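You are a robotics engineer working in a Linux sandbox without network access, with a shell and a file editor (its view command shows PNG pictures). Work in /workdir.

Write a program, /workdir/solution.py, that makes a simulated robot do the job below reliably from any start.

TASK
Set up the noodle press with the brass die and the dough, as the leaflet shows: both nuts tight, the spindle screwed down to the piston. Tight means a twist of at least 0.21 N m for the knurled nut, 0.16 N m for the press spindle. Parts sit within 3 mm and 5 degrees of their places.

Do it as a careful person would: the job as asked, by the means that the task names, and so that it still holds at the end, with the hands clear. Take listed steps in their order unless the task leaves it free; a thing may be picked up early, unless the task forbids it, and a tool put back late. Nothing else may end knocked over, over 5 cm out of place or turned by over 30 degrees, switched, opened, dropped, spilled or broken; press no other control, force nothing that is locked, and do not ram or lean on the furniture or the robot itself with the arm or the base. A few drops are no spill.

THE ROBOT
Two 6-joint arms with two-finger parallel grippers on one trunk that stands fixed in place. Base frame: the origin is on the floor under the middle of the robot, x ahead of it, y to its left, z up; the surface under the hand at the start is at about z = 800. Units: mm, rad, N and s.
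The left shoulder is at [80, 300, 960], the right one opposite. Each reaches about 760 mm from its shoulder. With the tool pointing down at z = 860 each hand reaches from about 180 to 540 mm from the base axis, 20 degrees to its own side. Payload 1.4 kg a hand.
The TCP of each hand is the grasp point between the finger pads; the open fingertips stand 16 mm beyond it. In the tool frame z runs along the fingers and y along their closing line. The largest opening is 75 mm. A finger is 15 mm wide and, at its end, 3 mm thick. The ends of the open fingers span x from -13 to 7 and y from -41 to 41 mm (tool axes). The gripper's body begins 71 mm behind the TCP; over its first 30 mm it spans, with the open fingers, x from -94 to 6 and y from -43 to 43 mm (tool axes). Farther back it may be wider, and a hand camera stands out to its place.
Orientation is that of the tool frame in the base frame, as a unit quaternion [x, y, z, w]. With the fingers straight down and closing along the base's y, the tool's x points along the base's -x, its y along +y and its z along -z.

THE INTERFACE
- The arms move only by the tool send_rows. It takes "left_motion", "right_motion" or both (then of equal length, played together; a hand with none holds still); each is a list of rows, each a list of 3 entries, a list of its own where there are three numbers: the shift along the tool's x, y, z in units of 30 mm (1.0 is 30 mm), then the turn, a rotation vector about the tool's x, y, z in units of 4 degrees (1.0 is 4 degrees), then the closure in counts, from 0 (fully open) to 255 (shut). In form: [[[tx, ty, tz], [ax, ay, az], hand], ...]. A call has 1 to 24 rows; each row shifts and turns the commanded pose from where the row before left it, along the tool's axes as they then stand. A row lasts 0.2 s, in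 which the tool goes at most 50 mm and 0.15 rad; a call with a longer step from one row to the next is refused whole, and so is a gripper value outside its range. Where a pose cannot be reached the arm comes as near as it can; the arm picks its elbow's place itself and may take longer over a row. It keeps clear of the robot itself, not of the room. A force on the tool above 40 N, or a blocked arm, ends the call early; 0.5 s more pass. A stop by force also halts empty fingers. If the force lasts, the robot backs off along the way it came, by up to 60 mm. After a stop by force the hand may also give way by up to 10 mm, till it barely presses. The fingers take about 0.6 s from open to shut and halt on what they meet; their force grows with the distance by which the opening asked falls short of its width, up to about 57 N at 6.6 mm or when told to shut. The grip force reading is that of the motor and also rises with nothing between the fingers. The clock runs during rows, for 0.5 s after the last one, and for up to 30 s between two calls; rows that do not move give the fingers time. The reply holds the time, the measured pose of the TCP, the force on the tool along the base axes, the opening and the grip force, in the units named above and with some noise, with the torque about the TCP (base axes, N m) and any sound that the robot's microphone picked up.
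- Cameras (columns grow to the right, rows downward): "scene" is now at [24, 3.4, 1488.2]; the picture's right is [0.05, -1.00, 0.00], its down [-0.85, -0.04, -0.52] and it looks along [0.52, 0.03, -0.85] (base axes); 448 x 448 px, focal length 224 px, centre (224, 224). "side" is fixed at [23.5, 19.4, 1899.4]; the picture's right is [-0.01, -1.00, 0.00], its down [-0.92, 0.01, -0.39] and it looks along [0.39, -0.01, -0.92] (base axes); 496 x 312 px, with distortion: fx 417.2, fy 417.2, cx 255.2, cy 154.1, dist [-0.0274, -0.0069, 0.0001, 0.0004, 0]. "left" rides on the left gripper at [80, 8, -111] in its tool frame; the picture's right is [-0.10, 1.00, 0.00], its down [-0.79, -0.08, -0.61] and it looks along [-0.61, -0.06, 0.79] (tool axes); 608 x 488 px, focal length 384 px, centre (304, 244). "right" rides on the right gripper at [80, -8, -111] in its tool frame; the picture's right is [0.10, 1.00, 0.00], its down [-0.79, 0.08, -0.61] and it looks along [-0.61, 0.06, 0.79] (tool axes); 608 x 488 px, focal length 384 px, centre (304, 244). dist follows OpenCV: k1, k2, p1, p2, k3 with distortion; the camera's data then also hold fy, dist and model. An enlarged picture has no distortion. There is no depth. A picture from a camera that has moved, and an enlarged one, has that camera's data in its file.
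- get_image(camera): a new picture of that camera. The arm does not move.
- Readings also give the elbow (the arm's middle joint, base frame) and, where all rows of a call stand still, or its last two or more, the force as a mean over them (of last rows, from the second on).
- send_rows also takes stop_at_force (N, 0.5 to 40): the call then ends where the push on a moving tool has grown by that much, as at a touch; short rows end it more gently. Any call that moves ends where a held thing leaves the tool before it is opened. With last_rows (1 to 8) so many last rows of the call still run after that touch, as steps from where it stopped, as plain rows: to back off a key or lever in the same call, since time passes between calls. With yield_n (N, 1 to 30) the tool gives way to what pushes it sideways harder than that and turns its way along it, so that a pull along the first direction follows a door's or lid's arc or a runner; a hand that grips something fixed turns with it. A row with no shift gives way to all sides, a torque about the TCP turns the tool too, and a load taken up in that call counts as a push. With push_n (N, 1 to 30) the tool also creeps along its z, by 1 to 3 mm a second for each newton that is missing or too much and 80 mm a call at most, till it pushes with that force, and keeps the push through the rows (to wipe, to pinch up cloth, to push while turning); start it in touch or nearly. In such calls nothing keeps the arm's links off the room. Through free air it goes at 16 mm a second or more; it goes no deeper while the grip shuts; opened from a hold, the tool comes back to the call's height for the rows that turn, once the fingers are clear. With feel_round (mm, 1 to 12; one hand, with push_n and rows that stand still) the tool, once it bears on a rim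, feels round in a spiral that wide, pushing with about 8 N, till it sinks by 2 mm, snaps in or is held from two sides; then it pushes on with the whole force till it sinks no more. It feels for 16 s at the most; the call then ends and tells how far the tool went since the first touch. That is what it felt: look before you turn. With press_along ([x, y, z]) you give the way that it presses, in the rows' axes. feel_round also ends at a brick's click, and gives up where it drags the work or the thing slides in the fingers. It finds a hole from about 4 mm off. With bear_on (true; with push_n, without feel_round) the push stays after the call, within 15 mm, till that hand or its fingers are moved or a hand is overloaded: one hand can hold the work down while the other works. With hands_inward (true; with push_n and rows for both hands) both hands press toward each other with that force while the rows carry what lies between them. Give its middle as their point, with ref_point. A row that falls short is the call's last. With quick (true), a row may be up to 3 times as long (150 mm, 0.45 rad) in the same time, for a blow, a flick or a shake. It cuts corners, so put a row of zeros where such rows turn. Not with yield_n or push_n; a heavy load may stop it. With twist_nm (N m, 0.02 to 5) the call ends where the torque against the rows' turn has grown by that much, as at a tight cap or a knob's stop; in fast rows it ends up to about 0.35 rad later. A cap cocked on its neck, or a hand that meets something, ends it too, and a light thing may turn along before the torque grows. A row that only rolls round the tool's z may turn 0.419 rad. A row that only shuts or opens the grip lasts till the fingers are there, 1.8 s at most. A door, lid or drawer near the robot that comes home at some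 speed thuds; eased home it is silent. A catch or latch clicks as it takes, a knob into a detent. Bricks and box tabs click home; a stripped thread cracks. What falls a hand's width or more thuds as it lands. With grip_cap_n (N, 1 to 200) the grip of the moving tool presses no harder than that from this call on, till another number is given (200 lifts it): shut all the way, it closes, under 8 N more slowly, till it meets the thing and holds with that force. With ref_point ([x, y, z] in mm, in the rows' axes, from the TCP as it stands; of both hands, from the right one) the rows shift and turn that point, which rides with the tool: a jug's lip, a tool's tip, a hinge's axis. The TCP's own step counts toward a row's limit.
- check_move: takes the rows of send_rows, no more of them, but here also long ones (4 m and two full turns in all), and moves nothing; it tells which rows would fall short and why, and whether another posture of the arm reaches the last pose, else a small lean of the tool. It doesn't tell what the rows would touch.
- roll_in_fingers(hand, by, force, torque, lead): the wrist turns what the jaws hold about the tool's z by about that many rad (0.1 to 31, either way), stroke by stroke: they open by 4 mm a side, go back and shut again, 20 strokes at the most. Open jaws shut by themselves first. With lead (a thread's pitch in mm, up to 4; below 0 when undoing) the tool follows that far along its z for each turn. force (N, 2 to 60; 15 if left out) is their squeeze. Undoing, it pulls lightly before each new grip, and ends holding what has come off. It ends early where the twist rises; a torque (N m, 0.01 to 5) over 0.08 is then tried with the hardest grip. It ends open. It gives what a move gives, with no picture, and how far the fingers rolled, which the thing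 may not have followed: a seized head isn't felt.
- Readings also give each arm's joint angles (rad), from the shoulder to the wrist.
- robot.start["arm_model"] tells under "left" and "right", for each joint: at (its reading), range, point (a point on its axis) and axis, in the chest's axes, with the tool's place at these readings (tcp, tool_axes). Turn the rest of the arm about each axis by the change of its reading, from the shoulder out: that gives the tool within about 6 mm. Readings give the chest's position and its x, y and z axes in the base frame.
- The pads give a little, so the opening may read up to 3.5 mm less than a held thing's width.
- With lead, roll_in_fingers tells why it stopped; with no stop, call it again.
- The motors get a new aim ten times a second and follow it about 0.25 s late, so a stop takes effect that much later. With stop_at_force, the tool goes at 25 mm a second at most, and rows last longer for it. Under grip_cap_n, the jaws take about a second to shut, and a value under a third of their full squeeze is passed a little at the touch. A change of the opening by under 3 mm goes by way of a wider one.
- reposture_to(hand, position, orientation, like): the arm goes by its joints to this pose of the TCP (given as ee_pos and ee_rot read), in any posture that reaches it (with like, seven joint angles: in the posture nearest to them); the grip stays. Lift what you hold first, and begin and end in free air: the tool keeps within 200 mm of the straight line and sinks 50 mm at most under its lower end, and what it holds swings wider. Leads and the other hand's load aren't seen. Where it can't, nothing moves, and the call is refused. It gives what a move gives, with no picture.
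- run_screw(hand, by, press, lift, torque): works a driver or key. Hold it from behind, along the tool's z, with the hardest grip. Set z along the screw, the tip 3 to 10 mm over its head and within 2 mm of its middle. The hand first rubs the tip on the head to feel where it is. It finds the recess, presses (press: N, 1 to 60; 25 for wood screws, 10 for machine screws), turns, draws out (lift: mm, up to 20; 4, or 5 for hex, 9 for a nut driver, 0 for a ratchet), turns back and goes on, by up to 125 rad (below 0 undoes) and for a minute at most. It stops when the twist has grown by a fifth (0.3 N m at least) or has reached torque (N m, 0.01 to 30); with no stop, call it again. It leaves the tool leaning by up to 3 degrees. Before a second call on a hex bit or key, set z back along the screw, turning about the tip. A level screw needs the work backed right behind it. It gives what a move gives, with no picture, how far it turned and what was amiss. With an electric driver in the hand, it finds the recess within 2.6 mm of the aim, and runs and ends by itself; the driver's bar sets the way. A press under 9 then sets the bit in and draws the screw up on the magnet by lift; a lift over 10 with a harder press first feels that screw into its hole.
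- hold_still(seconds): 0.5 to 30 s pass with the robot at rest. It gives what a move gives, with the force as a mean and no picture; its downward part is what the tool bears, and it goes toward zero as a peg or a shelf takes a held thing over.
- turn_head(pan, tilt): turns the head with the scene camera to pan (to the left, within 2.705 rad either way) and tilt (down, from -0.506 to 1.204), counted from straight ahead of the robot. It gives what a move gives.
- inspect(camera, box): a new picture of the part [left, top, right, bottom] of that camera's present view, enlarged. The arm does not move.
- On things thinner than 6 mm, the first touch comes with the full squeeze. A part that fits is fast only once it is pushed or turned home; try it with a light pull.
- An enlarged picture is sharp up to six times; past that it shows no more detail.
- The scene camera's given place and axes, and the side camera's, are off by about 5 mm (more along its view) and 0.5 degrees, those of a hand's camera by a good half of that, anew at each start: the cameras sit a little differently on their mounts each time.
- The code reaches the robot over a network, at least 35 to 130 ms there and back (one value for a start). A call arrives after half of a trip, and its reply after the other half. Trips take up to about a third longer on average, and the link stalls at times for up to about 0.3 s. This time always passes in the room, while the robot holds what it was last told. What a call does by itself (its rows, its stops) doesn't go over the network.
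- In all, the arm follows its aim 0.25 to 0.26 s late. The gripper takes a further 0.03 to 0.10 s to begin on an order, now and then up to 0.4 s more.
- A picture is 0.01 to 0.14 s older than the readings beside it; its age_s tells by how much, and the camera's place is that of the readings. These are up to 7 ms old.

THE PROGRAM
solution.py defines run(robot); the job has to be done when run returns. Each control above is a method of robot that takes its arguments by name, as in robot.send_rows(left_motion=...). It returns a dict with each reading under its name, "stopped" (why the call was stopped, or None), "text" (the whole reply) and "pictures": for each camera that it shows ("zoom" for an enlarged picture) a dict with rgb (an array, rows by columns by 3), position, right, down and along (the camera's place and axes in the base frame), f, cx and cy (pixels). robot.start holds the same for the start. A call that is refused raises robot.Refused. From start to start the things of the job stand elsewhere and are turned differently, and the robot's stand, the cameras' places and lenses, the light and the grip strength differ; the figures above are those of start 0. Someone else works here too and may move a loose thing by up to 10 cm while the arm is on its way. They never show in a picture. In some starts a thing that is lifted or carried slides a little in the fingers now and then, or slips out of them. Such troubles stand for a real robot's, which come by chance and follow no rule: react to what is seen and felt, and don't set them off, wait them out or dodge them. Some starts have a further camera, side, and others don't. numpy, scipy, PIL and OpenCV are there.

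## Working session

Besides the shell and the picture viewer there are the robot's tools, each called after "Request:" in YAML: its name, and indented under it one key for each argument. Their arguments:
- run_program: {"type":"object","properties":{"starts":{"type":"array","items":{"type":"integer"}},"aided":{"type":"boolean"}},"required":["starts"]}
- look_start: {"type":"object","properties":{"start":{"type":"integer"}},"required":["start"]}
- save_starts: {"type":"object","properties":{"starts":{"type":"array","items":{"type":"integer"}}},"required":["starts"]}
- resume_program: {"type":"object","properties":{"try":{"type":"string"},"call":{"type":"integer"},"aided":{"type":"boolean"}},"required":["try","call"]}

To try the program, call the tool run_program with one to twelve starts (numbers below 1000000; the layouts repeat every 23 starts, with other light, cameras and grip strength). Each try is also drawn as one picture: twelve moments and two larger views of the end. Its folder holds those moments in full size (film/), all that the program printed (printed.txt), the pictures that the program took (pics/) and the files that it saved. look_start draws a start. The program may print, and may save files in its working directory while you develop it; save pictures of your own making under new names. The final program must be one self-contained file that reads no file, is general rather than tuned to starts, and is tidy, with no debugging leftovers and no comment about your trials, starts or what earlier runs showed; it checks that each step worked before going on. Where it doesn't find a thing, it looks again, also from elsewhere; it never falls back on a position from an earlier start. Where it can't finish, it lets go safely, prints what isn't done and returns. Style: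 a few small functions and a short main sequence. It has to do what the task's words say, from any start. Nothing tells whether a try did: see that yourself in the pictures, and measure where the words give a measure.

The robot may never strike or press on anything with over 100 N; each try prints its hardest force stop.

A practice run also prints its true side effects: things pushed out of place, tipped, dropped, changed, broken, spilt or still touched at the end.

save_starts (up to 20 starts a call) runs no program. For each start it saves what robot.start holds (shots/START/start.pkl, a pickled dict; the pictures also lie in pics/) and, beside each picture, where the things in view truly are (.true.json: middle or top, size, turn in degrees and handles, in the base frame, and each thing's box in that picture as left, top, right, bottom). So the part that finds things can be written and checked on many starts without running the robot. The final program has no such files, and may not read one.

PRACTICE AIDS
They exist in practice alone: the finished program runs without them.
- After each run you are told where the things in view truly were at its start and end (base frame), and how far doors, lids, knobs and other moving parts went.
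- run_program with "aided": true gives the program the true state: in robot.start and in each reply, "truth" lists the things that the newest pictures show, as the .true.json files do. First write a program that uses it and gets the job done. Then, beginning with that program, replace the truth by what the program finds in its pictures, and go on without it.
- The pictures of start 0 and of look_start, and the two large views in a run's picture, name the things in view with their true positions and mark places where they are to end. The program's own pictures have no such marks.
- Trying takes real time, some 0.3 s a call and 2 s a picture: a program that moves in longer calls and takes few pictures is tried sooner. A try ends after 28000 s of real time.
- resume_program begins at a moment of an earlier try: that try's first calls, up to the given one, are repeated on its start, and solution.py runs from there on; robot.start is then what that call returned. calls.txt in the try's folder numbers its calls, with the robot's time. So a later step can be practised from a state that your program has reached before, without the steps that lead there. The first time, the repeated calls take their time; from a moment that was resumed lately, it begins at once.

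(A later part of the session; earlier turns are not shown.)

View /workdir/runs/002_start1/pics/000_scene.png

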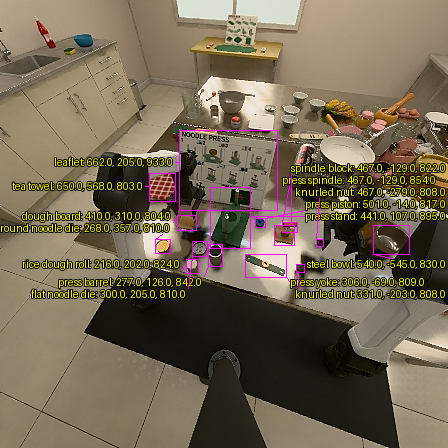

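```bash
cd /workdir; python3 - <<'E'
import json,pickle,os
for s in range(20):
    seen={}
    for c in ['scene','side','left','right']:
        p=f'shots/{s}/pics/000_{c}.true.json'
        if not os.path.exists(p): continue
        for t in json.load(open(p))['things']:
            seen[(t['name'],tuple(t['centre']))]=t
    st=pickle.load(open(f'shots/{s}/start.pkl','rb'))
    print('--',s,st['head pan, tilt'],list(st['pictures']), st['pictures']['scene']['f'], st['pictures']['left']['f'], st['left_ee_pos'])
    for (n,c),t in sorted(seen.items()):
        if n in('tea towel','round chopping block','steel bowl'): continue
        print('   ',n,c,t.get('size'),t.get('yaw'),t.get('tilt'))
E
cat > solution.py <<'E'
import numpy as np
from PIL import Image
def run(robot):
    r=robot.turn_head(pan=0.15,tilt=0.75)
    print(r['text'])
    r=robot.get_image(camera='scene')
    print(r['text'])
    p=r['pictures']['scene']
    def proj(P):
        d=np.array(P,float)-p['position']
        return p['cx']+p['f']*d@p['right']/(d@p['along']), p['cy']+p['f']*d@p['down']/(d@p['along'])
    u,v=proj([699,147,933])
    for box in ([u-75,v-60,u+75,v+50],[u-75,v-60,u,v],[u-10,v-60,u+65,v],[u-70,v-15,u+5,v+45],[u-10,v-15,u+65,v+45]):
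        r=robot.inspect(camera='scene',box=[int(b) for b in box]); print(r['text'])
    r=robot.turn_head(pan=0.0,tilt=1.1)
    r=robot.get_image(camera='scene')
    p=r['pictures']['scene']
    for P,w in (([435,19,850],45),([303,280,810],45),([470,-200,830],45),([277,30,810],40),([450,250,830],45)):
        u,v=proj(P)
        r=robot.inspect(camera='scene',box=[int(b) for b in (u-w,v-w,u+w,v+w)]); print(r['text'])
E
```

```text
-- 0 [0.049, 1.023] ['scene', 'right', 'left', 'side'] 223.8 383.7 [399.3, 305.1, 883.3]
    dough board (410.0, 310.0, 804.0) [70.0, 70.0, 8.0] -86.0 0
    flat noodle die (300.0, 205.0, 810.0) [60.0, 60.0, 21.0] -90.0 0
    knurled nut (271.0, -23.0, 808.0) [30.0, 29.0, 17.0] -75.0 0
    knurled nut (575.0, -213.0, 808.0) [30.0, 29.0, 17.0] 35.0 0
    leaflet (699.0, 147.0, 933.0) [420.0, 193.0, 265.0] -90.0 0
    press barrel (490.0, 199.0, 842.0) [52.0, 52.0, 85.0] 77.0 0
    press piston (277.0, 82.0, 817.0) [44.0, 44.0, 34.0] 92.0 0
    press spindle (470.0, -188.0, 854.0) [56.0, 16.0, 84.0] -99.0 0
    press stand (435.0, 19.0, 895.0) [180.0, 130.0, 190.0] 149.0 0
    press yoke (499.0, -337.0, 809.0) [162.0, 28.0, 18.0] 4.0 0
    round noodle die (303.0, 348.0, 810.0) [60.0, 60.0, 21.0] 173.0 0
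    spindle block (470.0, -188.0, 822.0) [80.0, 80.0, 45.0] -114.0 0
-- 1 [0.274, 0.986] ['scene', 'right', 'left', 'side'] 179.8 383.7 [399.5, 298.7, 882.6]
    dough board (410.0, 310.0, 804.0) [70.0, 70.0, 8.0] -86.0 0
    flat noodle die (300.0, 205.0, 810.0) [60.0, 60.0, 21.0] -90.0 0
    knurled nut (331.0, -203.0, 808.0) [30.0, 29.0, 17.0] -170.0 0
    knurled nut (467.0, -279.0, 808.0) [30.0, 29.0, 17.0] -129.0 0
    leaflet (662.0, 205.0, 933.0) [420.0, 193.0, 265.0] -87.0 0
    press barrel (277.0, 126.0, 842.0) [52.0, 52.0, 85.0] -105.0 0
    press piston (501.0, -14.0, 817.0) [44.0, 44.0, 34.0] 120.0 0
    press spindle (467.0, -129.0, 854.0) [56.0, 16.0, 84.0] -74.0 0
    press stand (441.0, 107.0, 895.0) [180.0, 130.0, 190.0] 178.0 0
    press yoke (306.0, -69.0, 809.0) [162.0, 28.0, 18.0] -99.0 0
    rice dough roll (216.0, 202.0, 824.0) [42.0, 42.0, 48.0] 166.0 0
    round noodle die (268.0, 357.0, 810.0) [60.0, 60.0, 21.0] 58.0 0
    spindle block (467.0, -129.0, 822.0) [80.0, 80.0, 45.0] -89.0 0
-- 2 [0.037, 1.028] ['scene', 'right', 'left', 'side'] 200.1 383.7 [398.0, 301.3, 882.6]
    dough board (410.0, 310.0, 804.0) [70.0, 70.0, 8.0] -86.0 0
    flat noodle die (300.0, 205.0, 810.0) [60.0, 60.0, 21.0] -90.0 0
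    knurled nut (291.0, -157.0, 808.0) [30.0, 29.0, 17.0] -92.0 0
    knurled nut (436.0, -303.0, 808.0) [30.0, 29.0, 17.0] -118.0 0
    leaflet (696.0, 112.0, 933.0) [420.0, 193.0, 265.0] -85.0 0
    press barrel (300.0, 125.0, 842.0) [52.0, 52.0, 85.0] 11.0 0
    press piston (509.0, 196.0, 817.0) [44.0, 44.0, 34.0] 141.0 0
    press spindle (470.0, -205.0, 854.0) [56.0, 16.0, 84.0] -87.0 0
    press stand (447.0, -24.0, 895.0) [180.0, 130.0, 190.0] -110.0 0
    press yoke (265.0, -19.0, 809.0) [162.0, 28.0, 18.0] -85.0 0
    rice dough roll (511.0, 278.0, 824.0) [42.0, 42.0, 48.0] 124.0 0
    round noodle die (316.0, 290.0, 810.0) [60.0, 60.0, 21.0] -86.0 0
    spindle block (469.0, -205.0, 822.0) [80.0, 80.0, 45.0] -102.0 0
-- 3 [-0.063, 1.178] ['scene', 'right', 'left', 'side'] 210.3 383.7 [397.4, 301.4, 883.4]
    dough board (410.0, 260.0, 804.0) [70.0, 70.0, 8.0] -86.0 0
    flat noodle die (300.0, 155.0, 810.0) [60.0, 60.0, 21.0] -90.0 0
    knurled nut (235.0, -103.0, 808.0) [30.0, 29.0, 17.0] 135.0 0
    knurled nut (548.0, -59.0, 808.0) [30.0, 29.0, 17.0] 63.0 0
    leaflet (716.0, 103.0, 933.0) [420.0, 193.0, 265.0] -82.0 0
    press barrel (544.0, 72.0, 842.0) [52.0, 52.0, 85.0] -7.0 0
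    press piston (459.0, 123.0, 817.0) [44.0, 44.0, 34.0] -76.0 0
    press spindle (480.0, -289.0, 854.0) [56.0, 16.0, 84.0] -57.0 0
    press stand (412.0, -61.0, 895.0) [180.0, 130.0, 190.0] -85.0 0
    press yoke (331.0, -407.0, 809.0) [162.0, 28.0, 18.0] -99.0 0
    rice dough roll (255.0, 353.0, 824.0) [42.0, 42.0, 48.0] 157.0 0
    round noodle die (285.0, 38.0, 810.0) [60.0, 60.0, 21.0] -71.0 0
    spindle block (480.0, -289.0, 822.0) [80.0, 80.0, 45.0] -72.0 0
-- 4 [-0.037, 0.981] ['scene', 'right', 'left', 'side'] 197.0 383.7 [399.5, 302.2, 884.5]
    dough board (445.0, 197.0, 804.0) [70.0, 70.0, 8.0] -75.0 0
    flat noodle die (350.0, 205.0, 810.0) [60.0, 60.0, 21.0] -90.0 0
    knurled nut (288.0, 83.0, 808.0) [30.0, 29.0, 17.0] -48.0 0
    knurled nut (390.0, -186.0, 808.0) [30.0, 29.0, 17.0] 68.0 0
    leaflet (761.0, 136.0, 933.0) [420.0, 193.0, 265.0] -83.0 0
    press barrel (584.0, 105.0, 842.0) [52.0, 52.0, 85.0] 63.0 0
    press piston (520.0, 356.0, 817.0) [44.0, 44.0, 34.0] -31.0 0
    press spindle (630.0, -157.0, 854.0) [56.0, 16.0, 84.0] -84.0 0
    press stand (437.0, -30.0, 895.0) [180.0, 130.0, 190.0] -105.0 0
    press yoke (346.0, -308.0, 809.0) [162.0, 28.0, 18.0] 81.0 0
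    rice dough roll (461.0, 224.0, 832.0) [42.0, 42.0, 48.0] -88.0 0
    round noodle die (353.0, 343.0, 810.0) [60.0, 60.0, 21.0] -136.0 0
    spindle block (630.0, -157.0, 822.0) [80.0, 80.0, 45.0] -99.0 0
-- 5 [0.176, 0.923] ['scene', 'right', 'left', 'side'] 198.5 383.7 [398.4, 298.5, 882.5]
    dough board (460.0, 360.0, 804.0) [70.0, 70.0, 8.0] -86.0 0
    flat noodle die (350.0, 255.0, 810.0) [60.0, 60.0, 21.0] -90.0 0
    knurled nut (335.0, -97.0, 808.0) [30.0, 29.0, 17.0] -175.0 0
    knurled nut (398.0, -105.0, 808.0) [30.0, 29.0, 17.0] -111.0 0
    leaflet (726.0, 195.0, 933.0) [420.0, 193.0, 265.0] -92.0 0
    press barrel (494.0, 245.0, 842.0) [52.0, 52.0, 85.0] 99.0 0
    press piston (277.0, 163.0, 817.0) [44.0, 44.0, 34.0] -54.0 0
    press spindle (541.0, -156.0, 854.0) [56.0, 16.0, 84.0] -80.0 0
    press stand (506.0, 7.0, 895.0) [180.0, 130.0, 190.0] 176.0 0
    press yoke (342.0, -250.0, 809.0) [162.0, 28.0, 18.0] -38.0 0
    rice dough roll (539.0, 343.0, 824.0) [42.0, 42.0, 48.0] -87.0 0
    round noodle die (317.0, 431.0, 810.0) [60.0, 60.0, 21.0] 70.0 0
    spindle block (541.0, -156.0, 822.0) [80.0, 80.0, 45.0] -95.0 0
-- 6 [-0.264, 0.902] ['scene', 'right', 'left', 'side'] 188.4 383.7 [399.2, 300.9, 883.8]
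    dough board (410.0, 210.0, 804.0) [70.0, 70.0, 8.0] -86.0 0
    flat noodle die (300.0, 105.0, 810.0) [60.0, 60.0, 21.0] -90.0 0
    knurled nut (368.0, -198.0, 808.0) [30.0, 29.0, 17.0] -15.0 0
    knurled nut (533.0, -206.0, 808.0) [30.0, 29.0, 17.0] -62.0 0
    leaflet (699.0, 43.0, 933.0) [420.0, 193.0, 265.0] -96.0 0
    press barrel (422.0, 98.0, 842.0) [52.0, 52.0, 85.0] 66.0 0
    press piston (493.0, 213.0, 817.0) [44.0, 44.0, 34.0] -173.0 0
    press spindle (566.0, -290.0, 854.0) [56.0, 16.0, 84.0] -82.0 0
    press stand (441.0, -59.0, 895.0) [180.0, 130.0, 190.0] -78.0 0
    press yoke (328.0, -378.0, 809.0) [162.0, 28.0, 18.0] 118.0 0
    rice dough roll (267.0, -40.0, 824.0) [42.0, 42.0, 48.0] -89.0 0
    round noodle die (526.0, 123.0, 810.0) [60.0, 60.0, 21.0] 171.0 0
    spindle block (566.0, -290.0, 822.0) [80.0, 80.0, 45.0] -97.0 0
-- 7 [-0.094, 0.958] ['scene', 'right', 'left', 'side'] 206.7 383.7 [399.1, 303.2, 883.0]
    dough board (510.0, 160.0, 804.0) [70.0, 70.0, 8.0] -86.0 0
    flat noodle die (400.0, 55.0, 810.0) [60.0, 60.0, 21.0] -90.0 0
    knurled nut (369.0, -109.0, 808.0) [30.0, 29.0, 17.0] 8.0 0
    knurled nut (377.0, -412.0, 808.0) [30.0, 29.0, 17.0] -133.0 0
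    press barrel (426.0, 208.0, 842.0) [52.0, 52.0, 85.0] -100.0 0
    press piston (505.0, 60.0, 817.0) [44.0, 44.0, 34.0] 152.0 0
    press spindle (649.0, -366.0, 854.0) [56.0, 16.0, 84.0] -103.0 0
    press stand (527.0, -120.0, 895.0) [180.0, 130.0, 190.0] 20.0 0
    press yoke (501.0, -339.0, 809.0) [162.0, 28.0, 18.0] 97.0 0
    rice dough roll (639.0, 80.0, 824.0) [42.0, 42.0, 48.0] -105.0 0
    round noodle die (440.0, 293.0, 810.0) [60.0, 60.0, 21.0] 18.0 0
    spindle block (649.0, -366.0, 822.0) [80.0, 80.0, 45.0] -118.0 0
-- 8 [-0.01, 1.093] ['scene', 'right', 'left', 'side'] 216.2 383.7 [399.6, 302.0, 883.7]
    chilli powder jar lid (600.0, -815.0, 864.0) [68.0, 68.0, 20.0] 110.0 0
    dough board (410.0, 210.0, 804.0) [70.0, 70.0, 8.0] -86.0 0
    flat noodle die (300.0, 105.0, 810.0) [60.0, 60.0, 21.0] -90.0 0
    knurled nut (487.0, -449.0, 808.0) [30.0, 29.0, 17.0] -146.0 0
    knurled nut (604.0, -374.0, 808.0) [30.0, 29.0, 17.0] -39.0 0
    press barrel (495.0, 105.0, 842.0) [52.0, 52.0, 85.0] -79.0 0
    press piston (419.0, 132.0, 817.0) [44.0, 44.0, 34.0] -93.0 0
    press spindle (479.0, -291.0, 854.0) [56.0, 16.0, 84.0] -40.0 0
    press stand (433.0, -30.0, 895.0) [180.0, 130.0, 190.0] 0.0 0
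    press yoke (304.0, -229.0, 809.0) [162.0, 28.0, 18.0] 77.0 0
    rice dough roll (386.0, 333.0, 824.0) [42.0, 42.0, 48.0] 94.0 0
    round noodle die (257.0, 334.0, 810.0) [60.0, 60.0, 21.0] -122.0 0
    spindle block (479.0, -291.0, 822.0) [80.0, 80.0, 45.0] -55.0 0
-- 9 [-0.365, 0.969] ['scene', 'right', 'left', 'side'] 170.5 383.7 [398.2, 300.3, 883.1]
    dough board (460.0, 210.0, 804.0) [70.0, 70.0, 8.0] -86.0 0
    flat noodle die (350.0, 105.0, 810.0) [60.0, 60.0, 21.0] -90.0 0
    knurled nut (286.0, -280.0, 808.0) [30.0, 29.0, 17.0] 54.0 0
    knurled nut (611.0, -308.0, 808.0) [30.0, 29.0, 17.0] -134.0 0
    press barrel (472.0, 68.0, 842.0) [52.0, 52.0, 85.0] 125.0 0
    press piston (395.0, -17.0, 817.0) [44.0, 44.0, 34.0] 28.0 0
    press spindle (498.0, -316.0, 854.0) [56.0, 16.0, 84.0] -91.0 0
    press stand (442.0, -144.0, 895.0) [180.0, 130.0, 190.0] 176.0 0
    press yoke (352.0, -414.0, 809.0) [162.0, 28.0, 18.0] -159.0 0
    rice dough roll (274.0, 106.0, 824.0) [42.0, 42.0, 48.0] 123.0 0
    round noodle die (596.0, 187.0, 810.0) [60.0, 60.0, 21.0] -95.0 0
    spindle block (498.0, -316.0, 822.0) [80.0, 80.0, 45.0] -106.0 0
-- 10 [0.112, 0.817] ['scene', 'right', 'left', 'side'] 176.8 383.7 [399.8, 304.8, 883.5]
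    dough board (510.0, 310.0, 804.0) [70.0, 70.0, 8.0] -86.0 0
    flat noodle die (400.0, 205.0, 810.0) [60.0, 60.0, 21.0] -90.0 0
    knurled nut (342.0, -8.0, 808.0) [30.0, 29.0, 17.0] -37.0 0
    knurled nut (407.0, 67.0, 808.0) [30.0, 29.0, 17.0] -55.0 0
    leaflet (809.0, 134.0, 933.0) [420.0, 193.0, 265.0] -103.0 0
    press barrel (477.0, 145.0, 842.0) [52.0, 52.0, 85.0] -96.0 0
    press piston (406.0, 134.0, 817.0) [44.0, 44.0, 34.0] 91.0 0
    press spindle (612.0, -190.0, 854.0) [56.0, 16.0, 84.0] -72.0 0
    press stand (556.0, -4.0, 895.0) [180.0, 130.0, 190.0] -81.0 0
    press yoke (426.0, -250.0, 809.0) [162.0, 28.0, 18.0] -71.0 0
    rice dough roll (576.0, 213.0, 824.0) [42.0, 42.0, 48.0] 39.0 0
    round noodle die (350.0, 364.0, 810.0) [60.0, 60.0, 21.0] 67.0 0
    spindle block (612.0, -190.0, 822.0) [80.0, 80.0, 45.0] -87.0 0
-- 11 [-0.093, 1.042] ['scene', 'right', 'left', 'side'] 196.1 383.7 [398.7, 305.8, 882.9]
    dough board (410.0, 210.0, 804.0) [70.0, 70.0, 8.0] -86.0 0
    flat noodle die (300.0, 105.0, 810.0) [60.0, 60.0, 21.0] -90.0 0
    knurled nut (311.0, -171.0, 808.0) [30.0, 29.0, 17.0] -157.0 0
    knurled nut (369.0, 91.0, 808.0) [30.0, 29.0, 17.0] -5.0 0
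    leaflet (683.0, 2.0, 933.0) [420.0, 193.0, 265.0] -93.0 0
    press barrel (506.0, 157.0, 842.0) [52.0, 52.0, 85.0] 28.0 0
    press piston (328.0, -50.0, 817.0) [44.0, 44.0, 34.0] 8.0 0
    press spindle (556.0, -274.0, 854.0) [56.0, 16.0, 84.0] -66.0 0
    press stand (464.0, -74.0, 895.0) [180.0, 130.0, 190.0] 114.0 0
    press yoke (310.0, -342.0, 809.0) [162.0, 28.0, 18.0] 39.0 0
    rice dough roll (285.0, 299.0, 824.0) [42.0, 42.0, 48.0] 51.0 0
    round noodle die (225.0, 18.0, 810.0) [60.0, 60.0, 21.0] 152.0 0
    spindle block (556.0, -274.0, 822.0) [80.0, 80.0, 45.0] -81.0 0
-- 12 [-0.017, 0.998] ['scene', 'right', 'left', 'side'] 180.6 383.7 [397.3, 301.4, 882.7]
    dough board (460.0, 310.0, 804.0) [70.0, 70.0, 8.0] -86.0 0
    flat noodle die (350.0, 205.0, 810.0) [60.0, 60.0, 21.0] -90.0 0
    knurled nut (286.0, -277.0, 808.0) [30.0, 29.0, 17.0] -124.0 0
    knurled nut (443.0, -336.0, 808.0) [30.0, 29.0, 17.0] -72.0 0
    leaflet (742.0, 158.0, 933.0) [420.0, 193.0, 265.0] -86.0 0
    press barrel (545.0, 223.0, 842.0) [52.0, 52.0, 85.0] 82.0 0
    press piston (372.0, 355.0, 817.0) [44.0, 44.0, 34.0] 76.0 0
    press spindle (597.0, -203.0, 854.0) [56.0, 16.0, 84.0] -83.0 0
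    press stand (504.0, 50.0, 895.0) [180.0, 130.0, 190.0] 64.0 0
    press yoke (361.0, -162.0, 809.0) [162.0, 28.0, 18.0] 149.0 0
    rice dough roll (314.0, 113.0, 824.0) [42.0, 42.0, 48.0] -147.0 0
    round noodle die (321.0, 1.0, 810.0) [60.0, 60.0, 21.0] -88.0 0
    spindle block (597.0, -203.0, 822.0) [80.0, 80.0, 45.0] -98.0 0
-- 13 [-0.014, 1.166] ['scene', 'right', 'left', 'side'] 171.3 383.7 [400.3, 301.4, 883.0]
    dough board (460.0, 210.0, 804.0) [70.0, 70.0, 8.0] -86.0 0
    flat noodle die (350.0, 105.0, 810.0) [60.0, 60.0, 21.0] -90.0 0
    knurled nut (297.0, -252.0, 808.0) [30.0, 29.0, 17.0] 75.0 0
    knurled nut (460.0, -297.0, 808.0) [30.0, 29.0, 17.0] -51.0 0
    leaflet (712.0, 26.0, 933.0) [420.0, 193.0, 265.0] -91.0 0
    press barrel (468.0, -220.0, 842.0) [52.0, 52.0, 85.0] 3.0 0
    press piston (520.0, -104.0, 817.0) [44.0, 44.0, 34.0] 90.0 0
    press spindle (572.0, -304.0, 854.0) [56.0, 16.0, 84.0] -64.0 0
    press stand (401.0, -53.0, 895.0) [180.0, 130.0, 190.0] 92.0 0
    press yoke (382.0, -279.0, 809.0) [162.0, 28.0, 18.0] -87.0 0
    rice dough roll (293.0, 203.0, 824.0) [42.0, 42.0, 48.0] -82.0 0
    round noodle die (555.0, 236.0, 810.0) [60.0, 60.0, 21.0] 151.0 0
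    spindle block (572.0, -304.0, 822.0) [80.0, 80.0, 45.0] -79.0 0
-- 14 [0.138, 1.033] ['scene', 'right', 'left', 'side'] 191.1 383.7 [399.7, 300.0, 882.6]
    dough board (510.0, 310.0, 804.0) [70.0, 70.0, 8.0] -86.0 0
    flat noodle die (400.0, 205.0, 810.0) [60.0, 60.0, 21.0] -90.0 0
    knurled nut (332.0, -77.0, 808.0) [30.0, 29.0, 17.0] -148.0 0
    knurled nut (347.0, -289.0, 808.0) [30.0, 29.0, 17.0] -91.0 0
    leaflet (795.0, 137.0, 933.0) [420.0, 193.0, 265.0] -70.0 0
    press barrel (398.0, 88.0, 842.0) [52.0, 52.0, 85.0] 150.0 0
    press piston (394.0, -1.0, 817.0) [44.0, 44.0, 34.0] -120.0 0
    press spindle (558.0, -169.0, 854.0) [56.0, 16.0, 84.0] -63.0 0
    press stand (531.0, 100.0, 895.0) [180.0, 130.0, 190.0] -91.0 0
    press yoke (414.0, -200.0, 809.0) [162.0, 28.0, 18.0] 104.0 0
    rice dough roll (586.0, 315.0, 824.0) [42.0, 42.0, 48.0] -127.0 0
    round noodle die (366.0, 374.0, 810.0) [60.0, 60.0, 21.0] -148.0 0
    spindle block (558.0, -169.0, 822.0) [80.0, 80.0, 45.0] -78.0 0
-- 15 [-0.159, 1.079] ['scene', 'right', 'left', 'side'] 175.0 383.7 [399.9, 297.4, 883.8]
    dough board (493.0, 47.0, 804.0) [70.0, 70.0, 8.0] -92.0 0
    flat noodle die (300.0, 55.0, 810.0) [60.0, 60.0, 21.0] -90.0 0
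    knurled nut (287.0, -43.0, 808.0) [30.0, 29.0, 17.0] 148.0 0
    knurled nut (497.0, -249.0, 808.0) [30.0, 29.0, 17.0] 31.0 0
    leaflet (726.0, -37.0, 933.0) [420.0, 193.0, 265.0] -90.0 0
    press barrel (405.0, -272.0, 842.0) [52.0, 52.0, 85.0] 174.0 0
    press piston (546.0, 145.0, 817.0) [44.0, 44.0, 34.0] -143.0 0
    press spindle (456.0, -376.0, 854.0) [56.0, 16.0, 84.0] -55.0 0
    press stand (450.0, -94.0, 895.0) [180.0, 130.0, 190.0] 10.0 0
    press yoke (357.0, -434.0, 809.0) [162.0, 28.0, 18.0] -94.0 0
    rice dough roll (576.0, 50.0, 821.0) [42.0, 42.0, 48.0] -87.0 90
    round noodle die (301.0, 189.0, 810.0) [60.0, 60.0, 21.0] -149.0 0
    spindle block (456.0, -376.0, 822.0) [80.0, 80.0, 45.0] -70.0 0
-- 16 [0.145, 0.873] ['scene', 'right', 'left', 'side'] 197.4 383.7 [399.6, 303.3, 885.2]
    dough board (410.0, 310.0, 804.0) [70.0, 70.0, 8.0] -86.0 0
    flat noodle die (300.0, 205.0, 810.0) [60.0, 60.0, 21.0] -90.0 0
    knurled nut (291.0, 29.0, 808.0) [30.0, 29.0, 17.0] 92.0 0
    knurled nut (314.0, -46.0, 808.0) [30.0, 29.0, 17.0] 169.0 0
    leaflet (658.0, 173.0, 933.0) [420.0, 193.0, 265.0] -88.0 0
    press barrel (498.0, 390.0, 842.0) [52.0, 52.0, 85.0] -71.0 0
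    press piston (415.0, -90.0, 817.0) [44.0, 44.0, 34.0] -132.0 0
    press spindle (527.0, -171.0, 854.0) [56.0, 16.0, 84.0] -69.0 0
    press stand (448.0, 50.0, 895.0) [180.0, 130.0, 190.0] 178.0 0
    press yoke (303.0, -217.0, 809.0) [162.0, 28.0, 18.0] 74.0 0
    rice dough roll (403.0, 419.0, 824.0) [42.0, 42.0, 48.0] 60.0 0
    round noodle die (436.0, 206.0, 810.0) [60.0, 60.0, 21.0] -65.0 0
    spindle block (527.0, -171.0, 822.0) [80.0, 80.0, 45.0] -84.0 0
-- 17 [-0.119, 0.871] ['scene', 'right', 'left', 'side'] 227.3 383.7 [398.9, 294.5, 888.7]
    dough board (460.0, 260.0, 804.0) [70.0, 70.0, 8.0] -86.0 0
    flat noodle die (350.0, 155.0, 810.0) [60.0, 60.0, 21.0] -90.0 0
    knurled nut (316.0, -33.0, 808.0) [30.0, 29.0, 17.0] 10.0 0
    knurled nut (411.0, -197.0, 808.0) [30.0, 29.0, 17.0] -20.0 0
    leaflet (739.0, 28.0, 933.0) [420.0, 193.0, 265.0] -90.0 0
    press barrel (577.0, 138.0, 842.0) [52.0, 52.0, 85.0] -86.0 0
    press piston (429.0, 164.0, 817.0) [44.0, 44.0, 34.0] -54.0 0
    press spindle (491.0, -177.0, 854.0) [56.0, 16.0, 84.0] -81.0 0
    press stand (471.0, -12.0, 895.0) [180.0, 130.0, 190.0] -105.0 0
    press yoke (395.0, -341.0, 809.0) [162.0, 28.0, 18.0] 123.0 0
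    rice dough roll (545.0, 225.0, 824.0) [42.0, 42.0, 48.0] 179.0 0
    round noodle die (341.0, 248.0, 810.0) [60.0, 60.0, 21.0] -166.0 0
    spindle block (491.0, -177.0, 822.0) [80.0, 80.0, 45.0] -96.0 0
-- 18 [-0.094, 1.152] ['scene', 'right', 'left', 'side'] 170.8 383.7 [399.0, 301.6, 883.2]
    dough board (410.0, 260.0, 804.0) [70.0, 70.0, 8.0] -86.0 0
    flat noodle die (300.0, 155.0, 810.0) [60.0, 60.0, 21.0] -90.0 0
    knurled nut (354.0, -405.0, 808.0) [30.0, 29.0, 17.0] -25.0 0
    knurled nut (413.0, -150.0, 808.0) [30.0, 29.0, 17.0] 96.0 0
    leaflet (717.0, 111.0, 933.0) [420.0, 193.0, 265.0] -82.0 0
    press barrel (512.0, 236.0, 842.0) [52.0, 52.0, 85.0] 33.0 0
    press piston (311.0, -81.0, 817.0) [44.0, 44.0, 34.0] -157.0 0
    press spindle (607.0, -200.0, 854.0) [56.0, 16.0, 84.0] -100.0 0
    press stand (467.0, 61.0, 895.0) [180.0, 130.0, 190.0] 61.0 0
    press yoke (266.0, -220.0, 809.0) [162.0, 28.0, 18.0] -59.0 0
    rice dough roll (225.0, 131.0, 824.0) [42.0, 42.0, 48.0] -164.0 0
    round noodle die (260.0, 8.0, 810.0) [60.0, 60.0, 21.0] -76.0 0
    spindle block (607.0, -200.0, 822.0) [80.0, 80.0, 45.0] -115.0 0
-- 19 [-0.073, 0.951] ['scene', 'right', 'left', 'side'] 175.7 383.7 [398.7, 306.3, 883.3]
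    dough board (410.0, 260.0, 804.0) [70.0, 70.0, 8.0] -86.0 0
    flat noodle die (300.0, 155.0, 810.0) [60.0, 60.0, 21.0] -90.0 0
    knurled nut (378.0, -304.0, 808.0) [30.0, 29.0, 17.0] 30.0 0
    knurled nut (515.0, -108.0, 808.0) [30.0, 29.0, 17.0] 79.0 0
    leaflet (724.0, 67.0, 933.0) [420.0, 193.0, 265.0] -95.0 0
    press barrel (503.0, 192.0, 842.0) [52.0, 52.0, 85.0] -6.0 0
    press piston (409.0, 159.0, 817.0) [44.0, 44.0, 34.0] 154.0 0
    press spindle (371.0, -200.0, 854.0) [56.0, 16.0, 84.0] -76.0 0
    press stand (370.0, -28.0, 895.0) [180.0, 130.0, 190.0] -91.0 0
    press yoke (254.0, 5.0, 809.0) [162.0, 28.0, 18.0] -85.0 0
    rice dough roll (547.0, 38.0, 824.0) [42.0, 42.0, 48.0] -77.0 0
    round noodle die (250.0, 284.0, 810.0) [60.0, 60.0, 21.0] -156.0 0
    spindle block (371.0, -200.0, 822.0) [80.0, 80.0, 45.0] -91.0 0
```

Request:
run_program:
  starts: [0]

```text
start 0: the program ran to its end; ended at 3 s after 14 calls; force stops 0; side effects: none; picture: runs/003_start0/film.png
truly, at the start (base frame, mm): press stand middle [435.0, 19.0, 895.0], turned 149.0 degrees; round noodle die middle [303.0, 348.0, 810.0], turned 173.0 degrees; press barrel middle [490.0, 199.0, 842.0], turned 77.0 degrees; press piston middle [277.0, 82.0, 817.0], turned 92.0 degrees; press yoke middle [499.0, -337.0, 809.0], turned 4.0 degrees; knurled nut middle [575.0, -213.0, 808.0], turned 35.0 degrees; knurled nut middle [271.0, -23.0, 808.0], turned -75.0 degrees; press spindle middle [470.0, -188.0, 854.0], turned -99.0 degrees; dough board middle [410.0, 310.0, 804.0], turned -86.0 degrees; spindle block middle [470.0, -188.0, 822.0], turned -114.0 degrees; flat noodle die middle [300.0, 205.0, 810.0], turned -90.0 degrees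; steel bowl middle [540.0, -545.0, 830.0], turned 90.0 degrees; leaflet middle [699.0, 147.0, 933.0], turned -90.0 degrees; tea towel middle [650.0, 568.0, 803.0]; round chopping block middle [420.0, -710.0, 825.0], turned 90.0 degrees
truly, at the end (base frame, mm): press stand middle [435.0, 19.0, 895.0], turned 149.0 degrees; round noodle die middle [303.0, 348.0, 810.0], turned 173.0 degrees; press barrel middle [490.0, 199.0, 842.0], turned 77.0 degrees; press piston middle [277.0, 82.0, 817.0], turned 92.0 degrees; press yoke middle [499.0, -337.0, 809.0], turned 4.0 degrees; knurled nut middle [575.0, -213.0, 808.0], turned 35.0 degrees; knurled nut middle [271.0, -23.0, 808.0], turned -75.0 degrees; press spindle middle [470.0, -188.0, 854.0], turned -99.0 degrees; dough board middle [410.0, 310.0, 804.0], turned -86.0 degrees; spindle block middle [470.0, -188.0, 822.0], turned -114.0 degrees; flat noodle die middle [300.0, 205.0, 810.0], turned -90.0 degrees; steel bowl middle [540.0, -545.0, 830.0], turned 90.0 degrees; leaflet middle [699.0, 147.0, 933.0], turned -90.0 degrees; tea towel middle [650.0, 568.0, 803.0]; round chopping block middle [420.0, -710.0, 825.0], turned 90.0 degrees
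time_s: 1.3
left_ee_pos: [399.3, 305.4, 883.2]
left_ee_rot: [0.004, 1.0, 0.007, 0.008]
left_ft_force: [0.1, 0.1, 0.0]
left_ft_torque: [0.01, 0.0, 0.03]
left_opening: 75.1
left_gripper_force: 0.1
left_joint angles: [-0.007, 0.463, 0.0, 1.639, 1.025, 1.585, -0.014]
left_elbow: [196.1, 300.8, 1193.0]
right_ee_pos: [400.3, -304.6, 883.9]
right_ee_rot: [-0.005, 1.0, -0.011, 0.009]
right_ft_force: [-0.2, 0.1, 0.7]
right_ft_torque: [0.0, -0.02, 0.03]
right_opening: 75.0
right_gripper_force: 0.0
right_joint angles: [-0.002, 0.463, 0.0, 1.634, 1.026, 1.592, -0.012]
right_elbow: [197.8, -296.3, 1199.8]
chest position: [0.1, 0.1, 959.9]
chest axes: [[1.0, 0.0, 0.0], [0.0, 1.0, 0.0], [0.0, 0.0, 1.0]]
head pan, tilt: [0.15, 0.75]
taken
2.99 times; it has an f, cx and cy of its own
5.97 times; it has an f, cx and cy of its own
5.97 times; it has an f, cx and cy of its own
5.97 times; it has an f, cx and cy of its own
5.97 times; it has an f, cx and cy of its own
4.98 times; it has an f, cx and cy of its own
4.98 times; it has an f, cx and cy of its own
4.98 times; it has an f, cx and cy of its own
5.60 times; it has an f, cx and cy of its own
4.98 times; it has an f, cx and cy of its own
```

```bash
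cd /workdir; ls runs/003_start0 runs/003_start0/pics; cat runs/003_start0/calls.txt
```

```text
runs/003_start0:
calls.txt
film
film.png
pics
printed.txt
solution.py

runs/003_start0/pics:
000_left.json
000_left.png
000_right.json
000_right.png
000_scene.json
000_scene.png
000_side.json
000_side.png
002_scene.json
002_scene.png
003_zoom.json
003_zoom.png
004_zoom.json
004_zoom.png
005_zoom.json
005_zoom.png
006_zoom.json
006_zoom.png
007_zoom.json
007_zoom.png
009_scene.json
009_scene.png
010_zoom.json
010_zoom.png
011_zoom.json
011_zoom.png
012_zoom.json
012_zoom.png
013_zoom.json
013_zoom.png
014_zoom.json
014_zoom.png
1 1.3 s turn_head
2 1.3 s get_image
3 1.4 s inspect
4 1.4 s inspect
5 1.5 s inspect
6 1.5 s inspect
7 1.6 s inspect
8 2.9 s turn_head
9 2.9 s get_image
10 3.0 s inspect
11 3.0 s inspect
12 3.1 s inspect
13 3.1 s inspect
14 3.2 s inspect
```

```bash
cd /workdir; cat > mont.py <<'E'
import sys
from PIL import Image, ImageDraw
def mont(out,files,cols=3,scale=1.0):
    ims=[Image.open(f).convert('RGB') for f in files]
    ims=[i.resize((int(i.width*scale),int(i.height*scale)),Image.LANCZOS) for i in ims]
    w=max(i.width for i in ims);h=max(i.height for i in ims)
    rows=(len(ims)+cols-1)//cols
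    M=Image.new('RGB',(w*cols,h*rows))
    d=ImageDraw.Draw(M)
    for k,i in enumerate(ims):
        M.paste(i,(k%cols*w,k//cols*h)); d.text((k%cols*w+3,k//cols*h+3),'/'.join(files[k].split('/')[-3::2]),fill=(255,255,0))
    M.save(out)
if __name__=='__main__':
    mont(sys.argv[1],sys.argv[4:],int(sys.argv[2]),float(sys.argv[3]))
E
mkdir -p v; P=runs/003_start0/pics; python3 mont.py v/a.png 2 1.7 $P/004_zoom.png $P/005_zoom.png $P/006_zoom.png $P/007_zoom.png;  python3 mont.py v/b.png 3 1.2 $P/009_scene.png $P/01*_zoom.png
```

```text
(no output)
```

View /workdir/v/a.png

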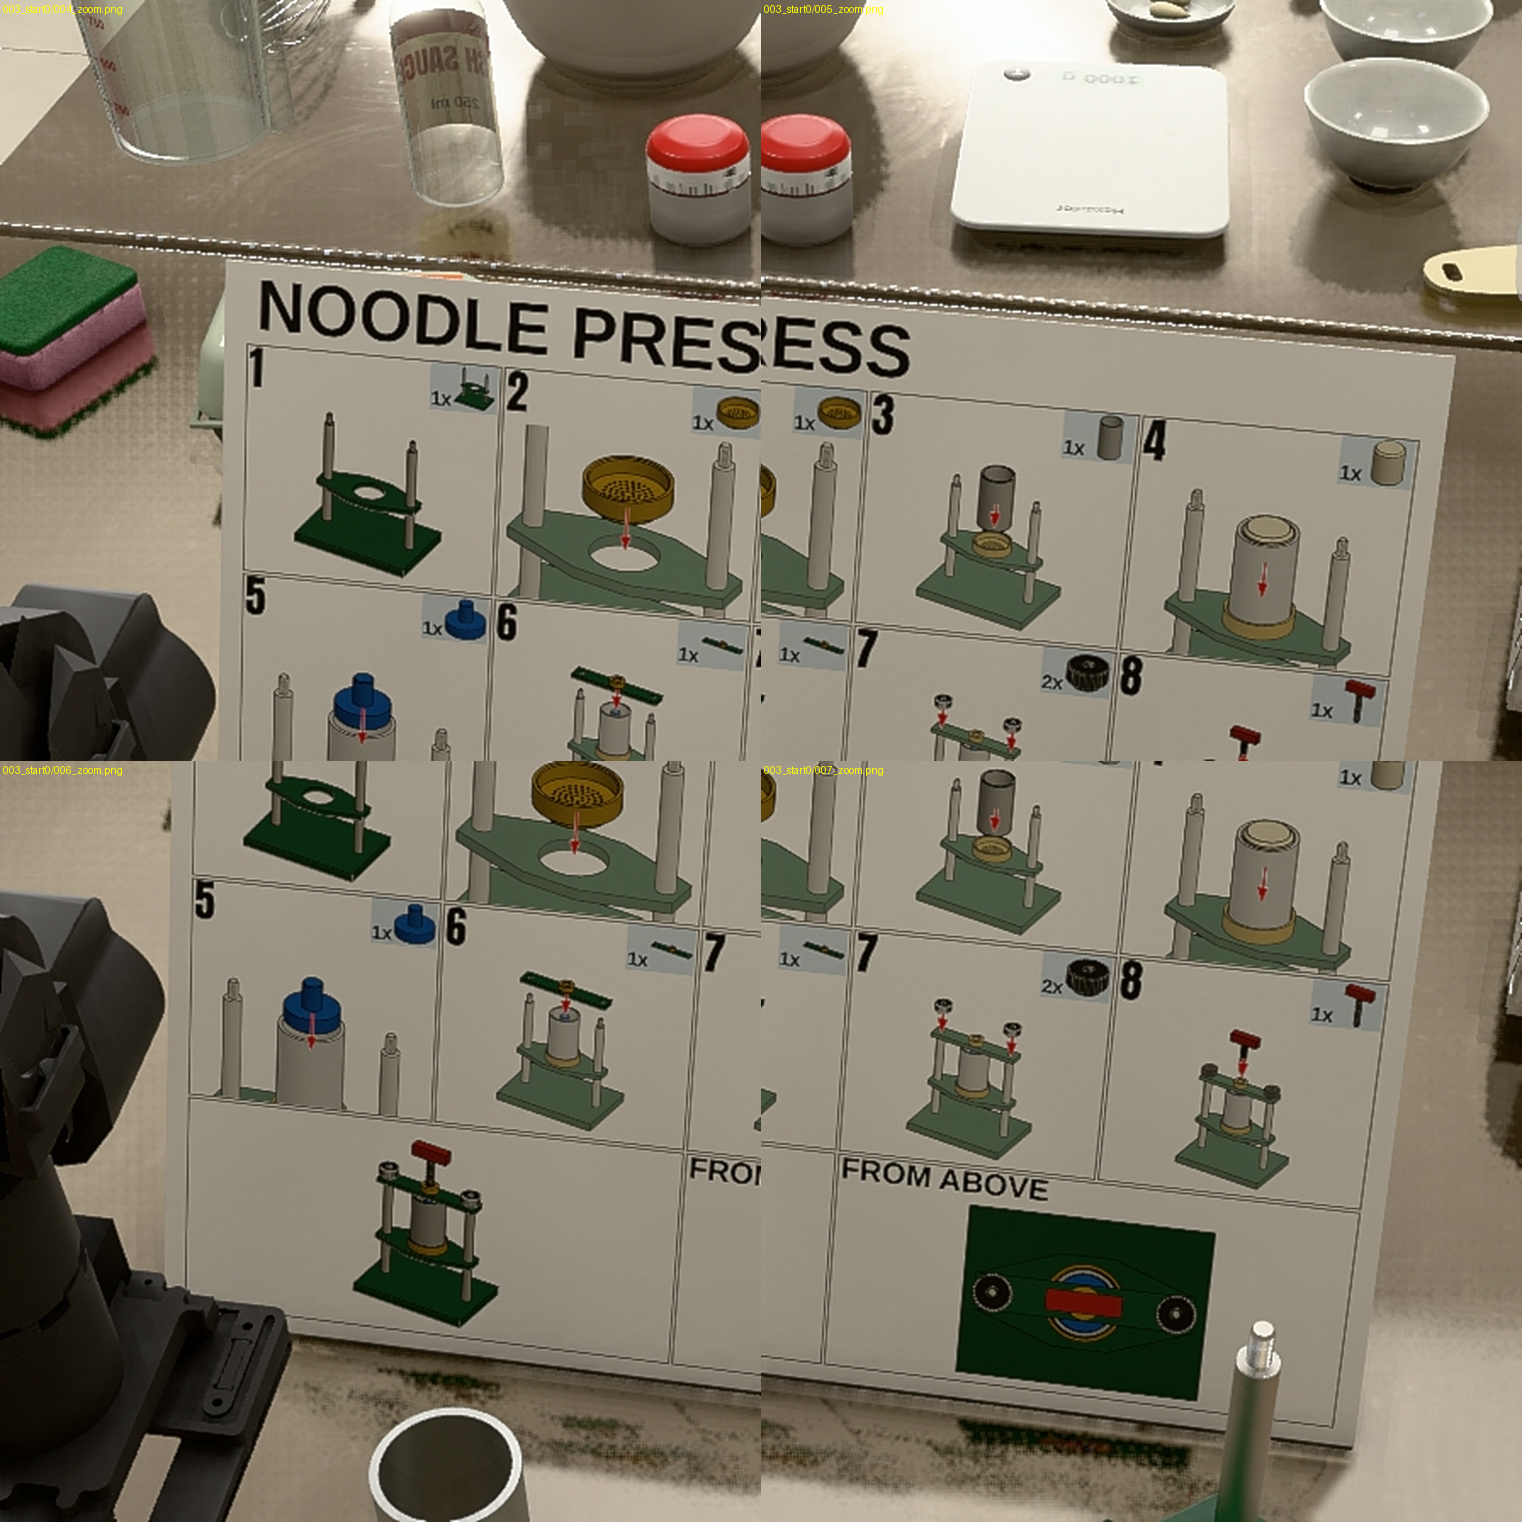

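View /workdir/v/b.png

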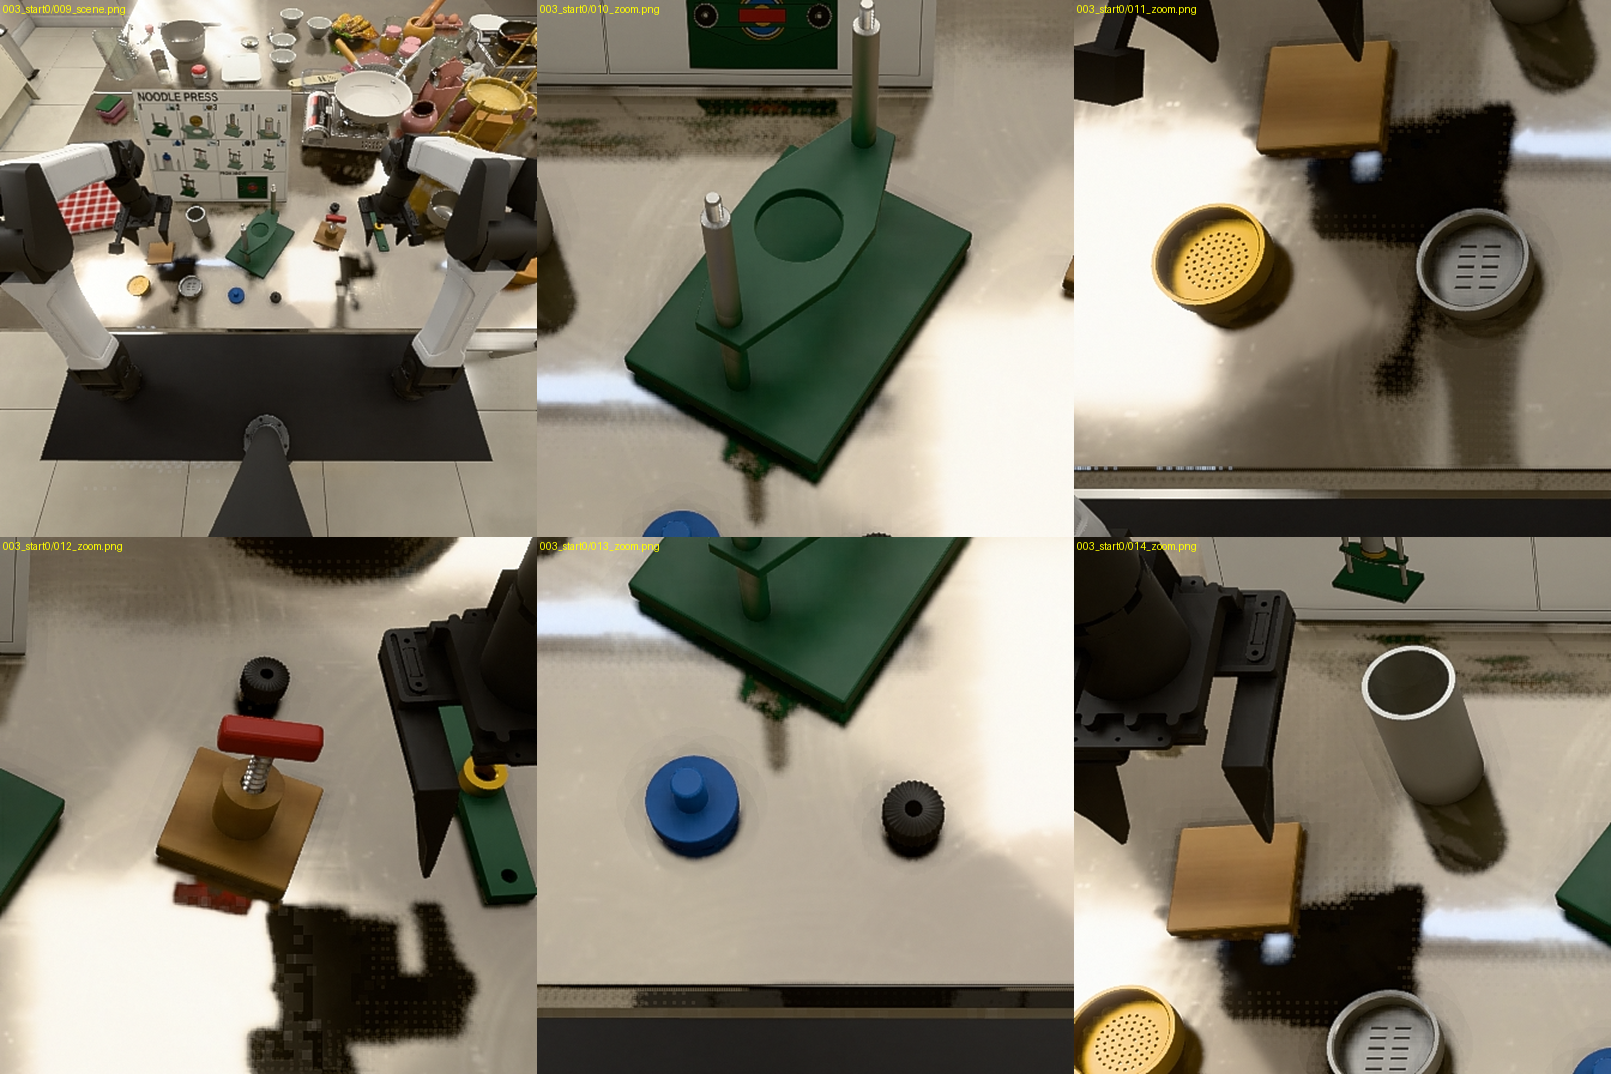

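```bash
cd /workdir; cat > kin.py <<'E'
import numpy as np, pickle
from scipy.spatial.transform import Rotation as Rot
st=pickle.load(open('/workdir/shots/0/start.pkl','rb'))
class Kin:
    def __init__(s,m,chest=(0,0,960)):
        s.idx=[0,1,3,4,5,6]
        s.at=np.array(m['at'])[s.idx]; s.rng=np.array(m['range'])[s.idx]
        s.pt=np.array(m['point'])[s.idx]+chest; s.ax=np.array(m['axis'])[s.idx]
        s.ax/=np.linalg.norm(s.ax,axis=1)[:,None]
        s.tcp=np.array(m['tcp'])+chest; s.R=Rot.from_matrix(np.array(m['tool_axes']).T).as_matrix()
    def fk(s,q):
        R=np.eye(3);t=np.zeros(3);P=[];A=[]
        for p,a,d in zip(s.pt,s.ax,q-s.at):
            P.append(R@p+t);A.append(R@a)
            r=Rot.from_rotvec(a*d).as_matrix()
            t=R@(p-r@p)+t;R=R@r
        return R@s.tcp+t,R@s.R,np.array(P),np.array(A)
    def ik(s,p,R,q=None):
        q=s.at.copy() if q is None else q.copy()
        for i in range(60):
            t,r,P,A=s.fk(q)
            e=np.r_[p-t,200*Rot.from_matrix(R@r.T).as_rotvec()]
            if np.linalg.norm(e)<.05:break
            J=np.c_[np.cross(A,t-P),200*A].T
            dq=np.linalg.solve(J.T@J+25*np.eye(6),J.T@e)
            q=np.clip(q+dq*min(1,.4/abs(dq).max()),s.rng[:,0],s.rng[:,1])
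        return q,np.linalg.norm(e)
def tool(az,lean):
    return Rot.from_euler('z',az).as_matrix()@Rot.from_euler('y',-lean).as_matrix()@np.diag([-1.,1,-1])
if __name__=='__main__':
    K=Kin(st['arm_model']['left'])
    for z in (815,860,900,950,1000,1030,1070,1100):
        out=[]
        for lean in (0,10,20,30,40,50,60):
            ok=[r for r in range(200,760,10) if K.ik(np.array([60+r,300,z]),tool(0,np.radians(lean)))[1]<.5]
            out.append(f'{lean}:{(min(ok),max(ok)) if ok else None}')
        print(z,*out)
E
python3 kin.py; python3 -c "
import pickle
for s in (1,2,7):
    m=pickle.load(open(f'/workdir/shots/{s}/start.pkl','rb'))['arm_model']['left'];print(m['point'],m['tcp'])
import numpy,scipy,cv2,PIL;print(numpy.__version__,scipy.__version__,cv2.__version__)"; free -g
```

```text
815 0:(200, 480) 10:(200, 520) 20:(200, 560) 30:(200, 610) 40:(200, 650) 50:(250, 690) 60:(290, 720)
860 0:(200, 470) 10:(200, 510) 20:(200, 550) 30:(200, 600) 40:(200, 640) 50:(200, 680) 60:(270, 710)
900 0:(200, 450) 10:(200, 500) 20:(200, 540) 30:(200, 590) 40:(200, 630) 50:(200, 670) 60:(200, 710)
950 0:(200, 410) 10:(200, 470) 20:(200, 520) 30:(200, 560) 40:(200, 610) 50:(200, 660) 60:(200, 700)
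1000 0:(200, 350) 10:(200, 430) 20:(200, 490) 30:(200, 540) 40:(200, 590) 50:(200, 630) 60:(200, 680)
1030 0:(200, 270) 10:(200, 390) 20:(200, 470) 30:(200, 520) 40:(200, 570) 50:(200, 620) 60:(200, 660)
1070 0:None 10:(210, 290) 20:(200, 420) 30:(200, 490) 40:(200, 540) 50:(200, 590) 60:(200, 640)
1100 0:None 10:None 20:(200, 360) 30:(200, 460) 40:(200, 510) 50:(200, 570) 60:(200, 620)
[[60.0, 300.0, -40.9], [80.0, 299.9, 0.0], [80.0, 299.9, 0.0], [198.1, 299.2, 236.1], [439.6, 297.9, 163.4], [480.3, 297.7, 90.0], [441.3, 297.9, 54.1]] [399.4, 298.8, -77.6]
[[60.0, 300.0, -40.9], [80.0, 299.8, 0.0], [80.0, 299.8, 0.0], [198.1, 298.9, 236.1], [439.5, 297.0, 163.2], [479.8, 296.7, 89.6], [440.7, 297.6, 53.9]] [398.2, 301.0, -77.6]
[[60.0, 300.0, -40.9], [80.0, 300.1, 0.0], [80.0, 300.1, 0.0], [197.8, 300.5, 236.3], [439.5, 301.5, 164.1], [480.1, 301.6, 90.7], [441.1, 301.8, 54.8]] [399.1, 303.3, -76.9]
2.3.5 1.16.1 4.12.0
               total        used        free      shared  buff/cache   available
Mem:               3           0           3           0           0           3
Swap:              0           0           0
```

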